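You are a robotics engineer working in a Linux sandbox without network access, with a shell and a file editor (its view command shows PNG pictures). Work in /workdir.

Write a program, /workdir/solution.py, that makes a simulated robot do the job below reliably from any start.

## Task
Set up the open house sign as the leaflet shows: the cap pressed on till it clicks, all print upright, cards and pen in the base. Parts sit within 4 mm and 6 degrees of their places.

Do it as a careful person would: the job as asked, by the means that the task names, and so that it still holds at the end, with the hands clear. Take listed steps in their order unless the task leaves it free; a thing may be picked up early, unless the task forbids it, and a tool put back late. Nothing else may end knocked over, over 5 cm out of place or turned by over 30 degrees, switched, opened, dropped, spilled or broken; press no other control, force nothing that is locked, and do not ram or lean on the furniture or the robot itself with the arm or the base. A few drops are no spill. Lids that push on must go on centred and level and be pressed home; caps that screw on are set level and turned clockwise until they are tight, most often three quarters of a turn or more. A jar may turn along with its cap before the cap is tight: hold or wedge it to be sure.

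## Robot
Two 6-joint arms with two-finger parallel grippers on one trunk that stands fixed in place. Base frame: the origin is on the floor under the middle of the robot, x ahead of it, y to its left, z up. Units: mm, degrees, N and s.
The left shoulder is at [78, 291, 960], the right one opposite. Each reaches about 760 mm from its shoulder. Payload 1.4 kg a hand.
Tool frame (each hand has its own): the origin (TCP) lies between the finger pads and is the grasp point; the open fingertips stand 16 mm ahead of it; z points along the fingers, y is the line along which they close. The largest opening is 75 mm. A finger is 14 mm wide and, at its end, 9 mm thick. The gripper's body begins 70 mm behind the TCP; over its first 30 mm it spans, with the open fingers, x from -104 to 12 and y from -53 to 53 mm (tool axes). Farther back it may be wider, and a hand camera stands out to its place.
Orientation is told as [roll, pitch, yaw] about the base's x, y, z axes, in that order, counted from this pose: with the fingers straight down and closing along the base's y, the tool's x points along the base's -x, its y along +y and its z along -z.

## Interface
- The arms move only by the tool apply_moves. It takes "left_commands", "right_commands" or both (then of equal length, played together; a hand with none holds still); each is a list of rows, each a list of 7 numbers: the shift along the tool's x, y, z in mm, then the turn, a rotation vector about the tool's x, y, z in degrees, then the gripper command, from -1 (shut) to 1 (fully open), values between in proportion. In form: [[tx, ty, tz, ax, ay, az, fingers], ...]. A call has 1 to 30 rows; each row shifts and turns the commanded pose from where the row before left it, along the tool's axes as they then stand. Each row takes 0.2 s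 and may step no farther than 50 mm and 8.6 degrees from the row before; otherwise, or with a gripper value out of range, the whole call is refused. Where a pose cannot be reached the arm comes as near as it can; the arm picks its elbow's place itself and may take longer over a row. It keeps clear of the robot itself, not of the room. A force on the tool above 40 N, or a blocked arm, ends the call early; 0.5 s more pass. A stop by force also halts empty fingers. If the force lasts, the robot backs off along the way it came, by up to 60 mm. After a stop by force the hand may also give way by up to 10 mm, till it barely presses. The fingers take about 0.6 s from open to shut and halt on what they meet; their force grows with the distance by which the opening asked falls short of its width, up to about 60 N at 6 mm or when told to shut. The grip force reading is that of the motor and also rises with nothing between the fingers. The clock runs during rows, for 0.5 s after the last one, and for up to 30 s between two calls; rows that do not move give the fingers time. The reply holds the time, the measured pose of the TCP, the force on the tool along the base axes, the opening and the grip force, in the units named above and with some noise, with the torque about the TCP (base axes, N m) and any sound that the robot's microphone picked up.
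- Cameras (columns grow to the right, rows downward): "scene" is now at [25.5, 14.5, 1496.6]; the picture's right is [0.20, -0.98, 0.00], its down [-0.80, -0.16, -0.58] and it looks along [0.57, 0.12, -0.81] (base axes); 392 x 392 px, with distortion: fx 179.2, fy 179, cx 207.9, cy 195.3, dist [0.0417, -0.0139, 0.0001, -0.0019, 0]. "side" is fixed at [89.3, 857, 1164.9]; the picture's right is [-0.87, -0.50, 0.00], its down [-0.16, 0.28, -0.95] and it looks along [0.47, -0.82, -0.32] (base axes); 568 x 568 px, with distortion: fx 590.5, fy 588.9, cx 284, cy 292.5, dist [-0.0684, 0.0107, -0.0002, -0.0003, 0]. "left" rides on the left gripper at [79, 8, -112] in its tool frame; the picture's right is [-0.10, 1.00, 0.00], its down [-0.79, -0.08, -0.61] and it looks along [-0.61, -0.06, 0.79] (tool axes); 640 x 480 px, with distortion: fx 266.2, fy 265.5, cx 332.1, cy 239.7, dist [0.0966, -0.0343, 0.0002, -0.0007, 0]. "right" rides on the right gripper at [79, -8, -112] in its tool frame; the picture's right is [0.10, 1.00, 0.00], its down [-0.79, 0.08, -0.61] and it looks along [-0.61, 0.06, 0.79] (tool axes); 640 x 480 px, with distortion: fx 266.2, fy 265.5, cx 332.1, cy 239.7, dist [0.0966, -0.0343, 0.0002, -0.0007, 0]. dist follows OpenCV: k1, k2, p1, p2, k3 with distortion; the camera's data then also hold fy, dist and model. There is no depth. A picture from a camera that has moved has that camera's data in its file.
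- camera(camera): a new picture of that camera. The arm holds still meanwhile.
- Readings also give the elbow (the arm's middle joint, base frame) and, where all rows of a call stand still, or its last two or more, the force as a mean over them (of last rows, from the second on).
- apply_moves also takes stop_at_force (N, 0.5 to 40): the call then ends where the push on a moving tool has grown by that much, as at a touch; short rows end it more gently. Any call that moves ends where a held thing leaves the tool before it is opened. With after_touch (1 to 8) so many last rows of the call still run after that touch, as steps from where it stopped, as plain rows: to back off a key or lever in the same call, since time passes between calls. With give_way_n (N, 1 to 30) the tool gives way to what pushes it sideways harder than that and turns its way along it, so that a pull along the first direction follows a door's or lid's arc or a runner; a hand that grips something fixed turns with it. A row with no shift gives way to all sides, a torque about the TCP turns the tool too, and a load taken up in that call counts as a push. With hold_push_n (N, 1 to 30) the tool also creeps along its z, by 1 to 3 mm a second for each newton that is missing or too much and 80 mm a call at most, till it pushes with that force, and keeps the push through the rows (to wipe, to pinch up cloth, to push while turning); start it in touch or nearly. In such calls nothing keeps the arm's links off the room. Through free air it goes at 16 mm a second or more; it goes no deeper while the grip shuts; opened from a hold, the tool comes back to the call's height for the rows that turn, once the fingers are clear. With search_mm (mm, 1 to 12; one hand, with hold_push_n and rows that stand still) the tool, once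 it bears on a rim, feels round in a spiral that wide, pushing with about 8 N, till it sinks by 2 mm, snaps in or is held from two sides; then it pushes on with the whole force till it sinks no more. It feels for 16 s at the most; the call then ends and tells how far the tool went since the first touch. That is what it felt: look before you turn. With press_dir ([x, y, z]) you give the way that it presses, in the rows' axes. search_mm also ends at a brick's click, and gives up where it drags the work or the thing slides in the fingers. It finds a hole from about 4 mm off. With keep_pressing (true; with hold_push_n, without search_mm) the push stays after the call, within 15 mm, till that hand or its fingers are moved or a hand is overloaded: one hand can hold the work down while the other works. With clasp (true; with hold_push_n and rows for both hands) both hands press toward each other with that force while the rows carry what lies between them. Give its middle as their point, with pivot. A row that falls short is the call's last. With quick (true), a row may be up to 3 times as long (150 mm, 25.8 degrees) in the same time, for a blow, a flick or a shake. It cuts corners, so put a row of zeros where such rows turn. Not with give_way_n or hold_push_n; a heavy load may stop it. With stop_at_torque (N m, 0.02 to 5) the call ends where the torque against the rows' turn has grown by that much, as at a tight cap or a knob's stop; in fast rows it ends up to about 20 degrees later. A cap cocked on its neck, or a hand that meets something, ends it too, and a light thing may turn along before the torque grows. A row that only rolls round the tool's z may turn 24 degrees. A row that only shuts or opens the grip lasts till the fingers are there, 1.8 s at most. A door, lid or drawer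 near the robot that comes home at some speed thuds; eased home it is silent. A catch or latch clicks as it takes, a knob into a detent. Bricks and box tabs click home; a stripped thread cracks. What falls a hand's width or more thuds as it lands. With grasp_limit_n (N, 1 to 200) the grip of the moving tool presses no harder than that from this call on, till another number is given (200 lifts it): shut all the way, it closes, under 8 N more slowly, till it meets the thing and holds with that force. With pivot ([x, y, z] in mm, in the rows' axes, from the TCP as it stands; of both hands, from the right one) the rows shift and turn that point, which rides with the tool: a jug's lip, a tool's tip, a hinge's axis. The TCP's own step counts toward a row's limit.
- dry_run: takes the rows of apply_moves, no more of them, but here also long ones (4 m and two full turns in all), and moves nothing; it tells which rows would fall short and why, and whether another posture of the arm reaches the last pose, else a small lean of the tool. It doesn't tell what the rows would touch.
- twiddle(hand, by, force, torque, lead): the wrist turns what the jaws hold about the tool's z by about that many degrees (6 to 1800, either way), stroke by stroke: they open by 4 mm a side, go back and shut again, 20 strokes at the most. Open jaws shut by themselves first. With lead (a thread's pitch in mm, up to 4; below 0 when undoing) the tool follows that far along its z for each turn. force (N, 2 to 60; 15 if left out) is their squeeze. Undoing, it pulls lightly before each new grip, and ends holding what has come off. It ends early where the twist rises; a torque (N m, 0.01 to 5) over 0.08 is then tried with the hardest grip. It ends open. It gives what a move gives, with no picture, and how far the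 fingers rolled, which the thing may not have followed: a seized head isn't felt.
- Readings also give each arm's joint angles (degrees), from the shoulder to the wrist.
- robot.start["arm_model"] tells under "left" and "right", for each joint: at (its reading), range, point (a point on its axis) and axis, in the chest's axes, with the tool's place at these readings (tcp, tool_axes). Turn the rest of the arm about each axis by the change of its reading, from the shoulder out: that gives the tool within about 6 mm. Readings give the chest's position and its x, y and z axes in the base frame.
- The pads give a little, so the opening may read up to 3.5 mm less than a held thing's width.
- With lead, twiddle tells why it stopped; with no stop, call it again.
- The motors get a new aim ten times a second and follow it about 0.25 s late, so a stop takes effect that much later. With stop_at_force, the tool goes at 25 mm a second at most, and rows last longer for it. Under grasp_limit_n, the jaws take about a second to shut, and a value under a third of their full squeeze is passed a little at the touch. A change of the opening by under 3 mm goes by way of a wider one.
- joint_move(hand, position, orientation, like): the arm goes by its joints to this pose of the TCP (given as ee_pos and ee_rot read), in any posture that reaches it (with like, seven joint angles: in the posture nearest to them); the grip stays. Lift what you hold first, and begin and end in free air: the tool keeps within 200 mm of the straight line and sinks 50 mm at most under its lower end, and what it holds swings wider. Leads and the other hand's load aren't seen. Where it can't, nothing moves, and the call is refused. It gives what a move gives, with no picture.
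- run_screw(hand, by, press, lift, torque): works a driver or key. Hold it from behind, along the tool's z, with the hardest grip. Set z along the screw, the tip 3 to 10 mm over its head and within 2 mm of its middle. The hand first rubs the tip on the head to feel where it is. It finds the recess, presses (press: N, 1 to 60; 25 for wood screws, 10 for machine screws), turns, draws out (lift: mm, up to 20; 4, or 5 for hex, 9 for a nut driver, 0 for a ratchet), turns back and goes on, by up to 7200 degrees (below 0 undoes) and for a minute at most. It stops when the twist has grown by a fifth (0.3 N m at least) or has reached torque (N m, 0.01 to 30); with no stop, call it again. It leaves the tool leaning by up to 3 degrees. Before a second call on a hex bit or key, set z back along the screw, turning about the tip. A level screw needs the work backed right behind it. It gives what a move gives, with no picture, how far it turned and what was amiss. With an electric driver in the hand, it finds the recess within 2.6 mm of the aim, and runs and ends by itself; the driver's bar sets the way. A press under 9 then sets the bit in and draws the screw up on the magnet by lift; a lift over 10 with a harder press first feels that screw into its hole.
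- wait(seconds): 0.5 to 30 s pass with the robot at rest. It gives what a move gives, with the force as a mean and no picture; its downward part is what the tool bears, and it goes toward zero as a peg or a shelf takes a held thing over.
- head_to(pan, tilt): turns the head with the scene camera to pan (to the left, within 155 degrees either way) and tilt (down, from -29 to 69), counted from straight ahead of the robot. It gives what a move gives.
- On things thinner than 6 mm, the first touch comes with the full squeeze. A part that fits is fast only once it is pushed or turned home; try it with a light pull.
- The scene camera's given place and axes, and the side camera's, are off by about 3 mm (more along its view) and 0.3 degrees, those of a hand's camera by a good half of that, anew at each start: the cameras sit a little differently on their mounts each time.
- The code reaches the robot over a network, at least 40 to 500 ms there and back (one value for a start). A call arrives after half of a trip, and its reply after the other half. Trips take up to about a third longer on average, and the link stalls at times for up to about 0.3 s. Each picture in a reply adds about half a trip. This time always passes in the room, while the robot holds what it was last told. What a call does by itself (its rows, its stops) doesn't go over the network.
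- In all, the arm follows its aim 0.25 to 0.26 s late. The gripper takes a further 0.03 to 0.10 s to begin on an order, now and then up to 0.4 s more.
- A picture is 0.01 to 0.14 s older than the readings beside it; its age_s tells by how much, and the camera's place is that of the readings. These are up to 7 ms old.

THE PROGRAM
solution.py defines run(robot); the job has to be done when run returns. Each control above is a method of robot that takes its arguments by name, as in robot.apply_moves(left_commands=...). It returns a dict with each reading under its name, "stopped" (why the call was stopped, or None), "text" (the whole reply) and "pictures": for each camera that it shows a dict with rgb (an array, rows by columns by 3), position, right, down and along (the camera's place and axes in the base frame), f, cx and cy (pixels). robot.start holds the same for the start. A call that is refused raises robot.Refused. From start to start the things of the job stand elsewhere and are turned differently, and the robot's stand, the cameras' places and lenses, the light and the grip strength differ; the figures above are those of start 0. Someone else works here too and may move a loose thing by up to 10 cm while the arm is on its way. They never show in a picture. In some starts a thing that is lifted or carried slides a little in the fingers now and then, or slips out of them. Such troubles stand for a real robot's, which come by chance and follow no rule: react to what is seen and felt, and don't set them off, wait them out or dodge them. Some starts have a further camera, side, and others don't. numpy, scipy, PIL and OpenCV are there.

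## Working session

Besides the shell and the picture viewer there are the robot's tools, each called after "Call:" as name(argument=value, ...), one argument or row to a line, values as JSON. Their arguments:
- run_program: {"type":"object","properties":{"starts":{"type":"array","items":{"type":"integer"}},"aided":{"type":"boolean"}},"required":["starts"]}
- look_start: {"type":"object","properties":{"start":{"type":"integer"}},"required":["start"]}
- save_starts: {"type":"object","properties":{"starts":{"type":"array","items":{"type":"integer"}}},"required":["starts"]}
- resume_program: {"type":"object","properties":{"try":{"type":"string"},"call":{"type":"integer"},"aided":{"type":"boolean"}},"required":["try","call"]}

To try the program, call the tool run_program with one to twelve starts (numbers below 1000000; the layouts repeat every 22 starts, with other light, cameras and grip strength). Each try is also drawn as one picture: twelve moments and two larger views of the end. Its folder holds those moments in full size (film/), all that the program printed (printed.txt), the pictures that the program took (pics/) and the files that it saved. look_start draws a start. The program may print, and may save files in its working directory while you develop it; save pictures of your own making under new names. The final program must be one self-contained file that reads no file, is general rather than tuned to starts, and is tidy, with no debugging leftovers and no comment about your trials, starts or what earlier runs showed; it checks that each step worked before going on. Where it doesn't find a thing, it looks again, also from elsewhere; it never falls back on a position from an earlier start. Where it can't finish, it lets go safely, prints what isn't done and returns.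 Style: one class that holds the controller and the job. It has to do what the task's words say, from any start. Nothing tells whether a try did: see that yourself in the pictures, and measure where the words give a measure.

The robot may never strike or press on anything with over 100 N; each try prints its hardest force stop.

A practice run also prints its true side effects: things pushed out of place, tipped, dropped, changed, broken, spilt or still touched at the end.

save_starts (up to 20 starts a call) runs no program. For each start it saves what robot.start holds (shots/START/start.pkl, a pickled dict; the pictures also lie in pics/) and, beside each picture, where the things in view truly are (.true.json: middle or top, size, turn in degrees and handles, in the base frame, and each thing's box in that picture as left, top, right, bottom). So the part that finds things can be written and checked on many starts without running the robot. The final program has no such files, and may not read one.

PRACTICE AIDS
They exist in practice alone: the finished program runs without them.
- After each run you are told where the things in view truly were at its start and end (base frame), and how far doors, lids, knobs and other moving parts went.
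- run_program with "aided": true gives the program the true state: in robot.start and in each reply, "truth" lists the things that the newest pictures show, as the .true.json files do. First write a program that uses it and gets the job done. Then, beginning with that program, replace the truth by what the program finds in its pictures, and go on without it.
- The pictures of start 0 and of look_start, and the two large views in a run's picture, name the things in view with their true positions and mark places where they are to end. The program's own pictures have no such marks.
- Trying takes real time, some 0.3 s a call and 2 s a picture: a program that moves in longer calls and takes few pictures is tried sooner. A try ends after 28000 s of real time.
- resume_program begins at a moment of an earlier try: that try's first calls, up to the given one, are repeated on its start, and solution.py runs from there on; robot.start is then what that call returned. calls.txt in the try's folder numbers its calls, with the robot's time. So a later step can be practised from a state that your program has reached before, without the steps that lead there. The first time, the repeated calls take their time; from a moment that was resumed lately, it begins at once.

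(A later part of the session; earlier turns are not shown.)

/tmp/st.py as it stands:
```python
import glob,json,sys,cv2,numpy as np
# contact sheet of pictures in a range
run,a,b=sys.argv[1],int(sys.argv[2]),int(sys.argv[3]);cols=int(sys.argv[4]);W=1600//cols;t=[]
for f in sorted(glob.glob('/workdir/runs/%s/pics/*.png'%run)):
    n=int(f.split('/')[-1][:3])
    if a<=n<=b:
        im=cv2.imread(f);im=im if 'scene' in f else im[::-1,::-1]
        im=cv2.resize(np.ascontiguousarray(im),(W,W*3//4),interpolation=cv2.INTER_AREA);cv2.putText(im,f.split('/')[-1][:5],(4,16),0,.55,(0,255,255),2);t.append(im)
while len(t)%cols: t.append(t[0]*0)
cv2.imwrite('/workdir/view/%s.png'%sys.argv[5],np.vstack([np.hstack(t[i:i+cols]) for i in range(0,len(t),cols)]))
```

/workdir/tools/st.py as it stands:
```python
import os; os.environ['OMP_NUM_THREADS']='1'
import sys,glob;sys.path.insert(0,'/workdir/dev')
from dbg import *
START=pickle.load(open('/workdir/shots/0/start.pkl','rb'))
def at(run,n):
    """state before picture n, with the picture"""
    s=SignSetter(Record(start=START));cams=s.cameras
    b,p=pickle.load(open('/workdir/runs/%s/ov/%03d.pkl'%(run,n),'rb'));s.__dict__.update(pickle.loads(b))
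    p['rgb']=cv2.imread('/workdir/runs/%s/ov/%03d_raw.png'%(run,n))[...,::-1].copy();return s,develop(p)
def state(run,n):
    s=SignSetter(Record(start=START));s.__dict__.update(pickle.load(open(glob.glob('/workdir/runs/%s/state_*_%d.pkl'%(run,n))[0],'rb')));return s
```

View /workdir/view/a.png

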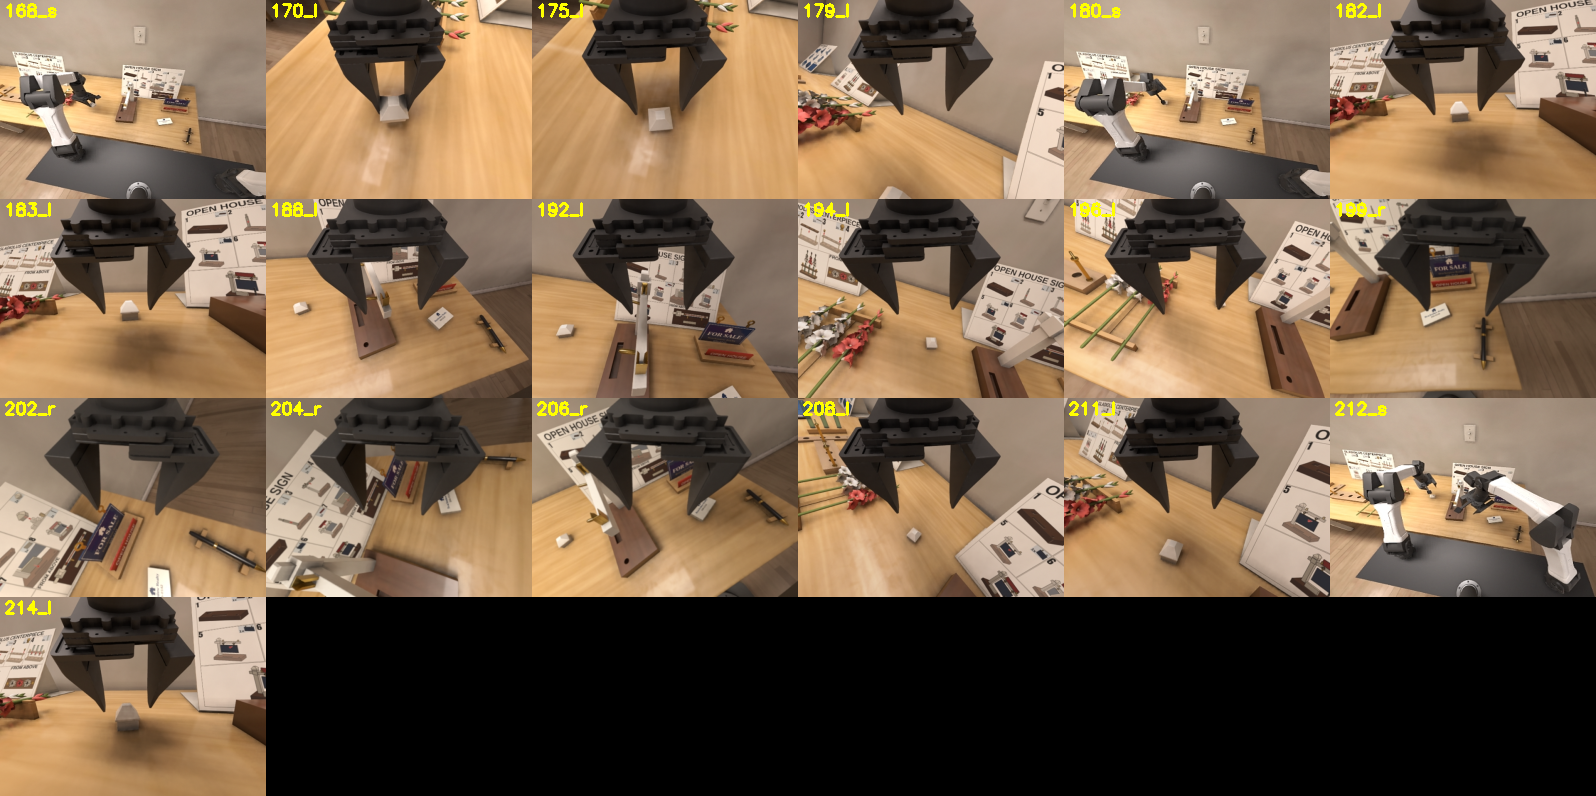

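View /workdir/view/b.png

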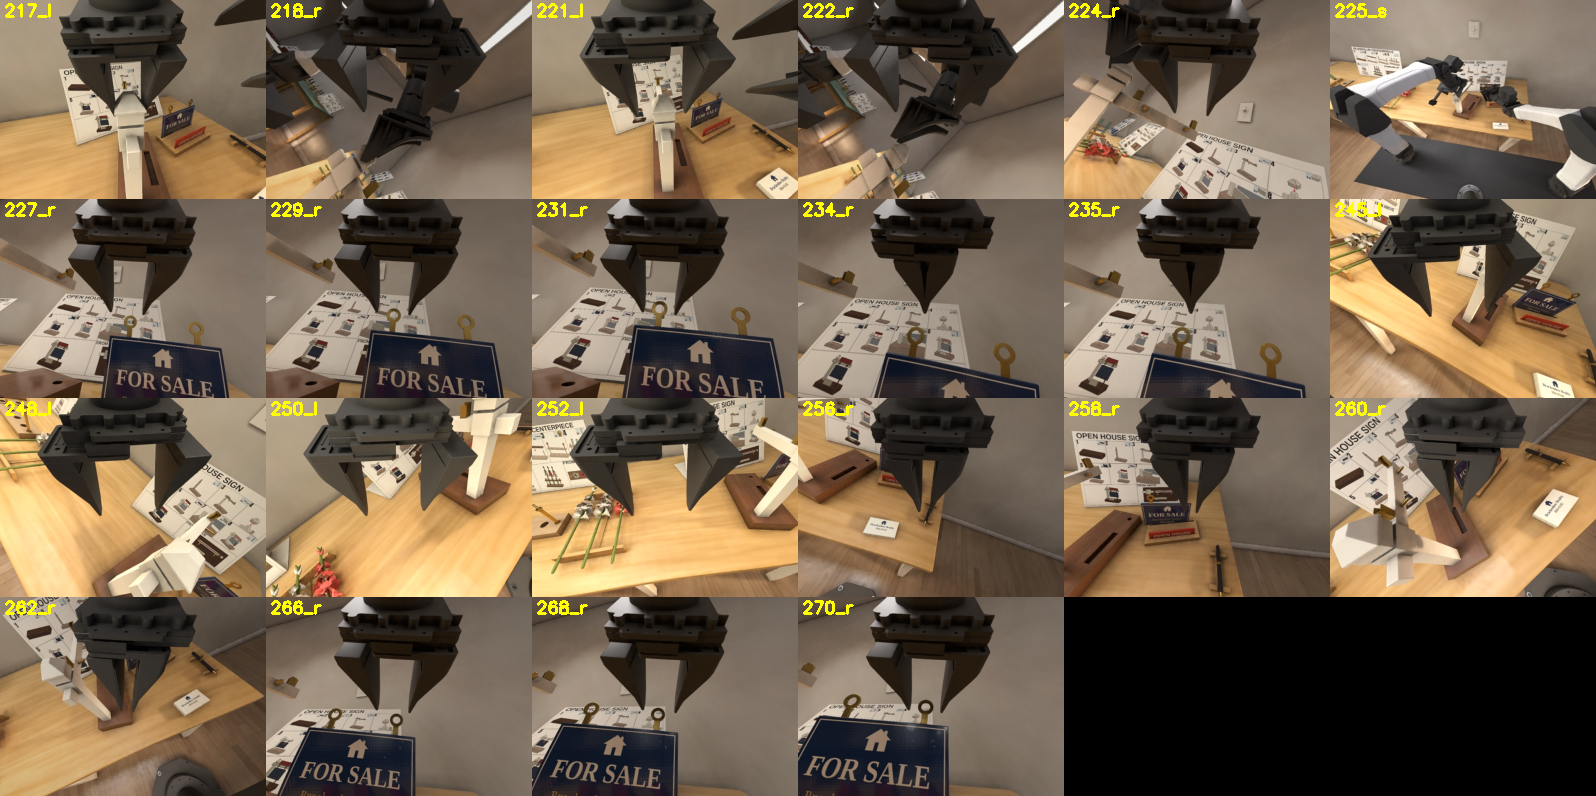

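View /workdir/view/c.png

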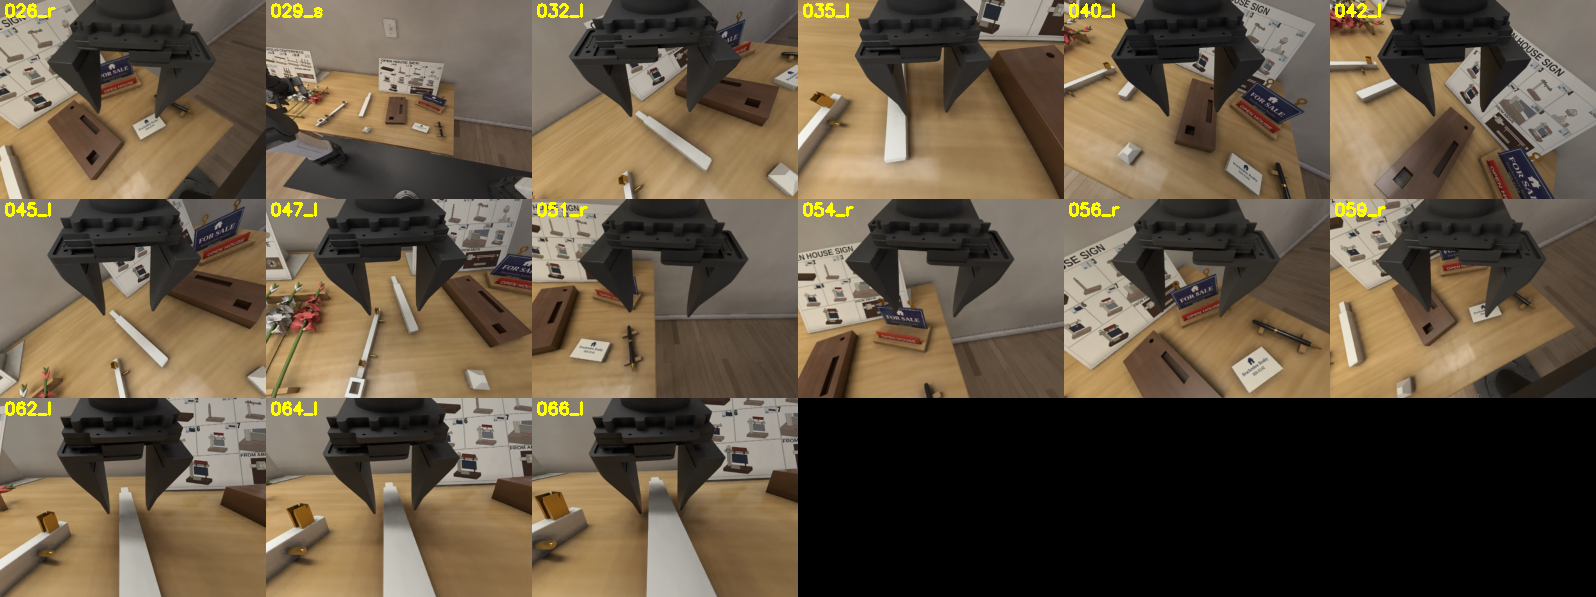

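View /workdir/view/d.png

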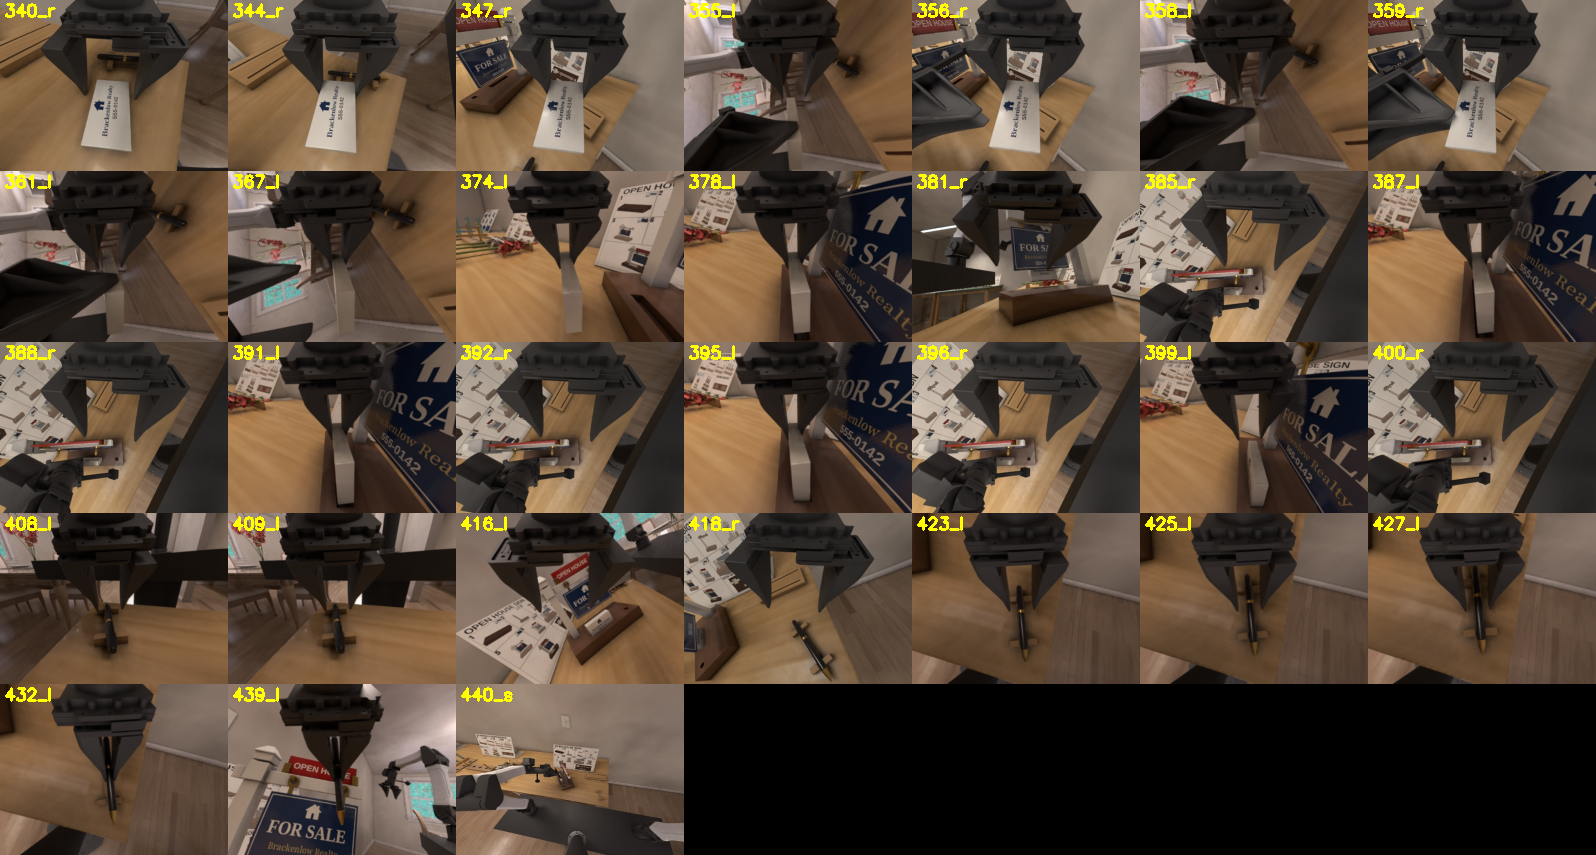

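```bash
cd /workdir && python /tmp/st.py 044_start395 470 590 9 a; python /tmp/st.py 043_start402 400 500 8 b; python /tmp/st.py 044_start390 400 470 8 c; cmp solution.py runs/044_start395/solution.py && cmp solution.py runs/043_start386/solution.py && echo same; grep -n "^class \|^import\|^from" solution.py; grep -n -i -E "truth|trial|start [0-9]|run [0-9]|debug|todo|open\(" solution.py; head -12 solution.py
```

```text
same
7:import collections
8:import contextlib
9:import itertools
10:from types import SimpleNamespace as Record
12:import cv2
13:import numpy as np
14:from scipy import ndimage
15:from scipy.linalg import block_diag
16:from scipy.spatial.transform import Rotation
791:class Setback(Exception):
795:class SignSetter:
1014:        blinds, before, trials = self.blinds(name), self.covariance.copy(), []
1022:            trials.append((fit.quality - .07 * level * max(70 / fit.count, 1), fit, self.covariance.copy()))
1023:            if trials[-1][0] > (CLEAR_FIT if closely else GOOD_FIT):
1025:        merit, fit, covariance = max(trials, key=lambda trial: trial[0], default=(0, None, None))
"""Sets up the open house sign: base, post, arm, cap, panel, strip, cards and pen.

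The parts' edges are fitted to the pictures, and one Kalman filter keeps both their poses and
the errors of the arms' readings. Grasps, hand-overs and ways are planned from that estimate.
Units are mm, N and degrees; only rotation vectors and twists are in radians.
"""
import collections
import contextlib
import itertools
from types import SimpleNamespace as Record

import cv2
```

View /workdir/view/a.png

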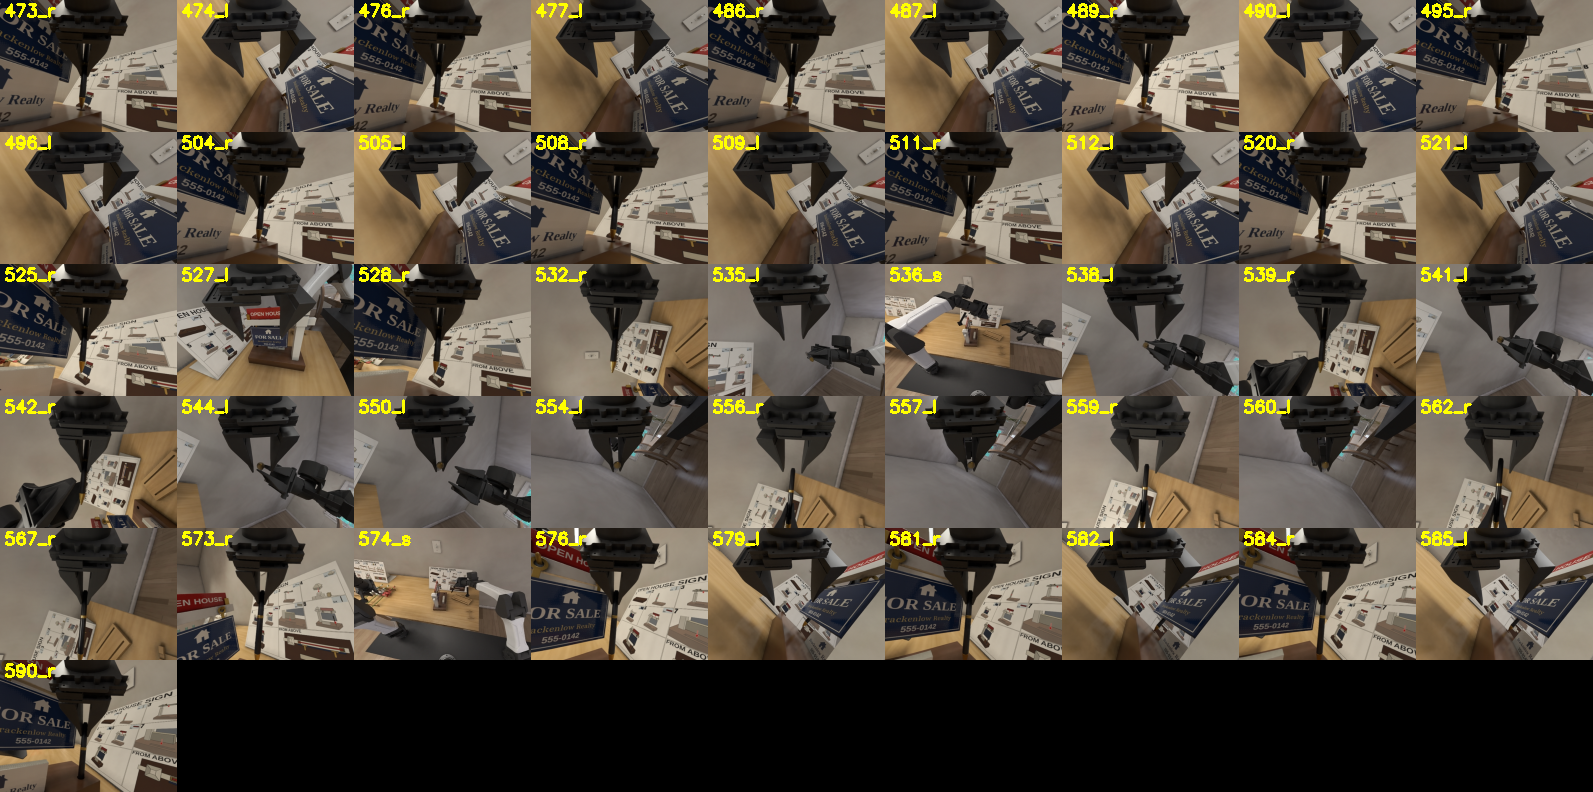

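View /workdir/view/b.png

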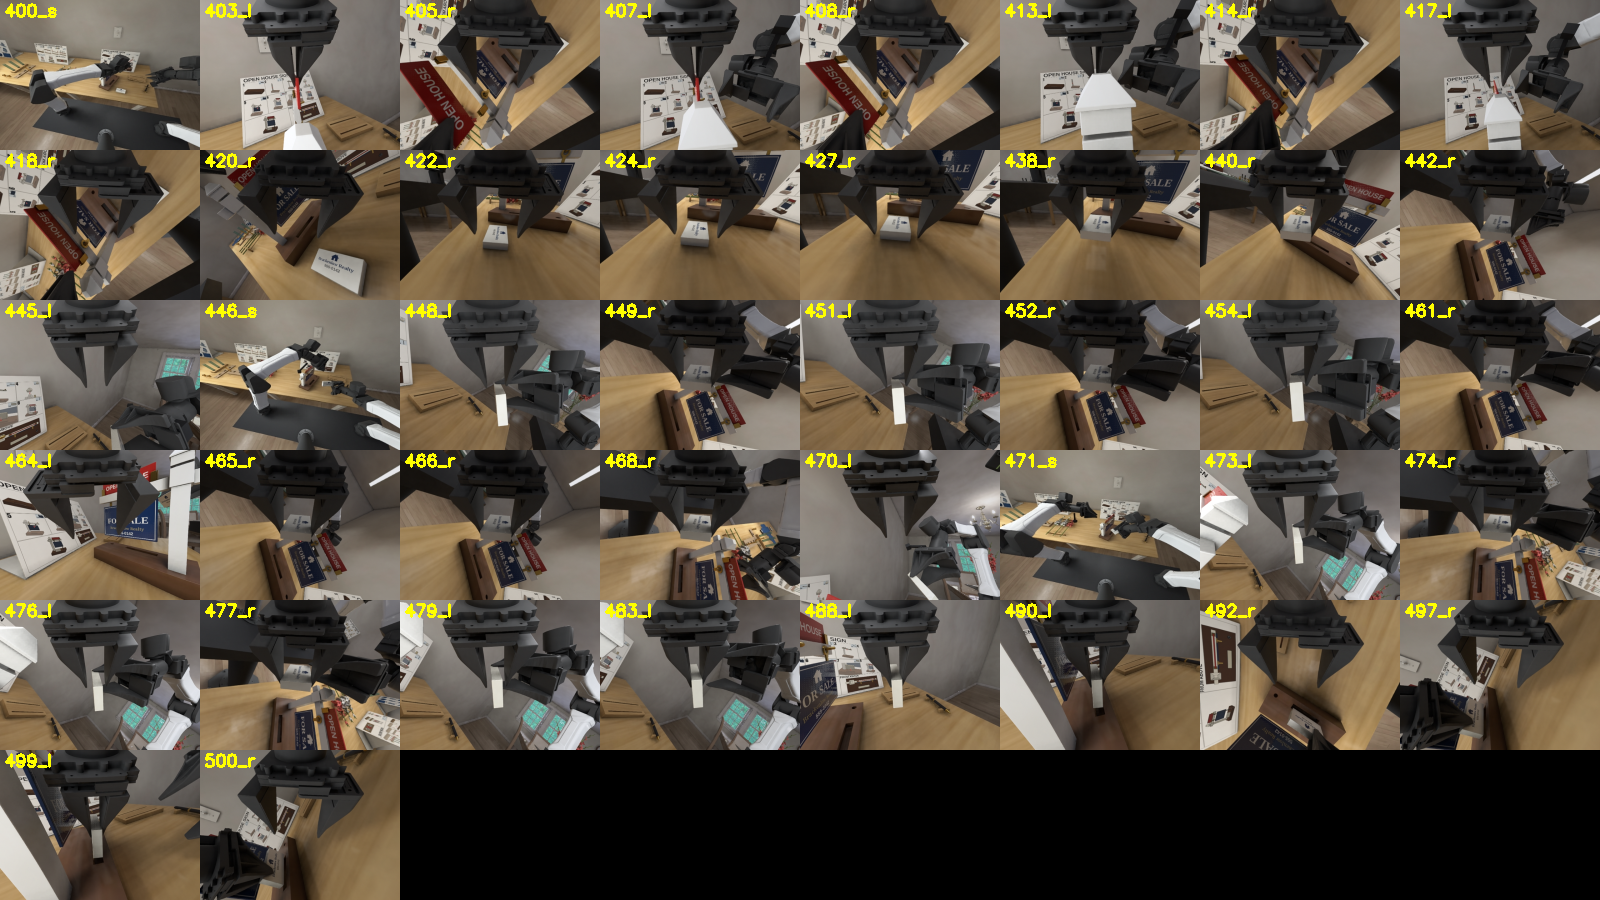

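View /workdir/view/c.png

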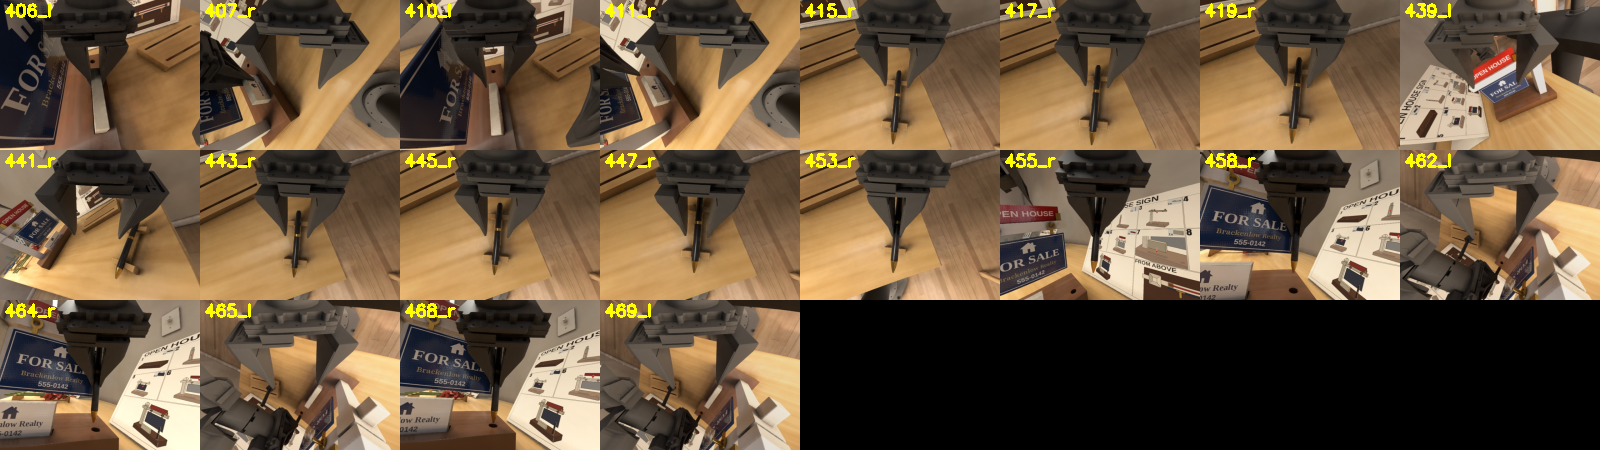

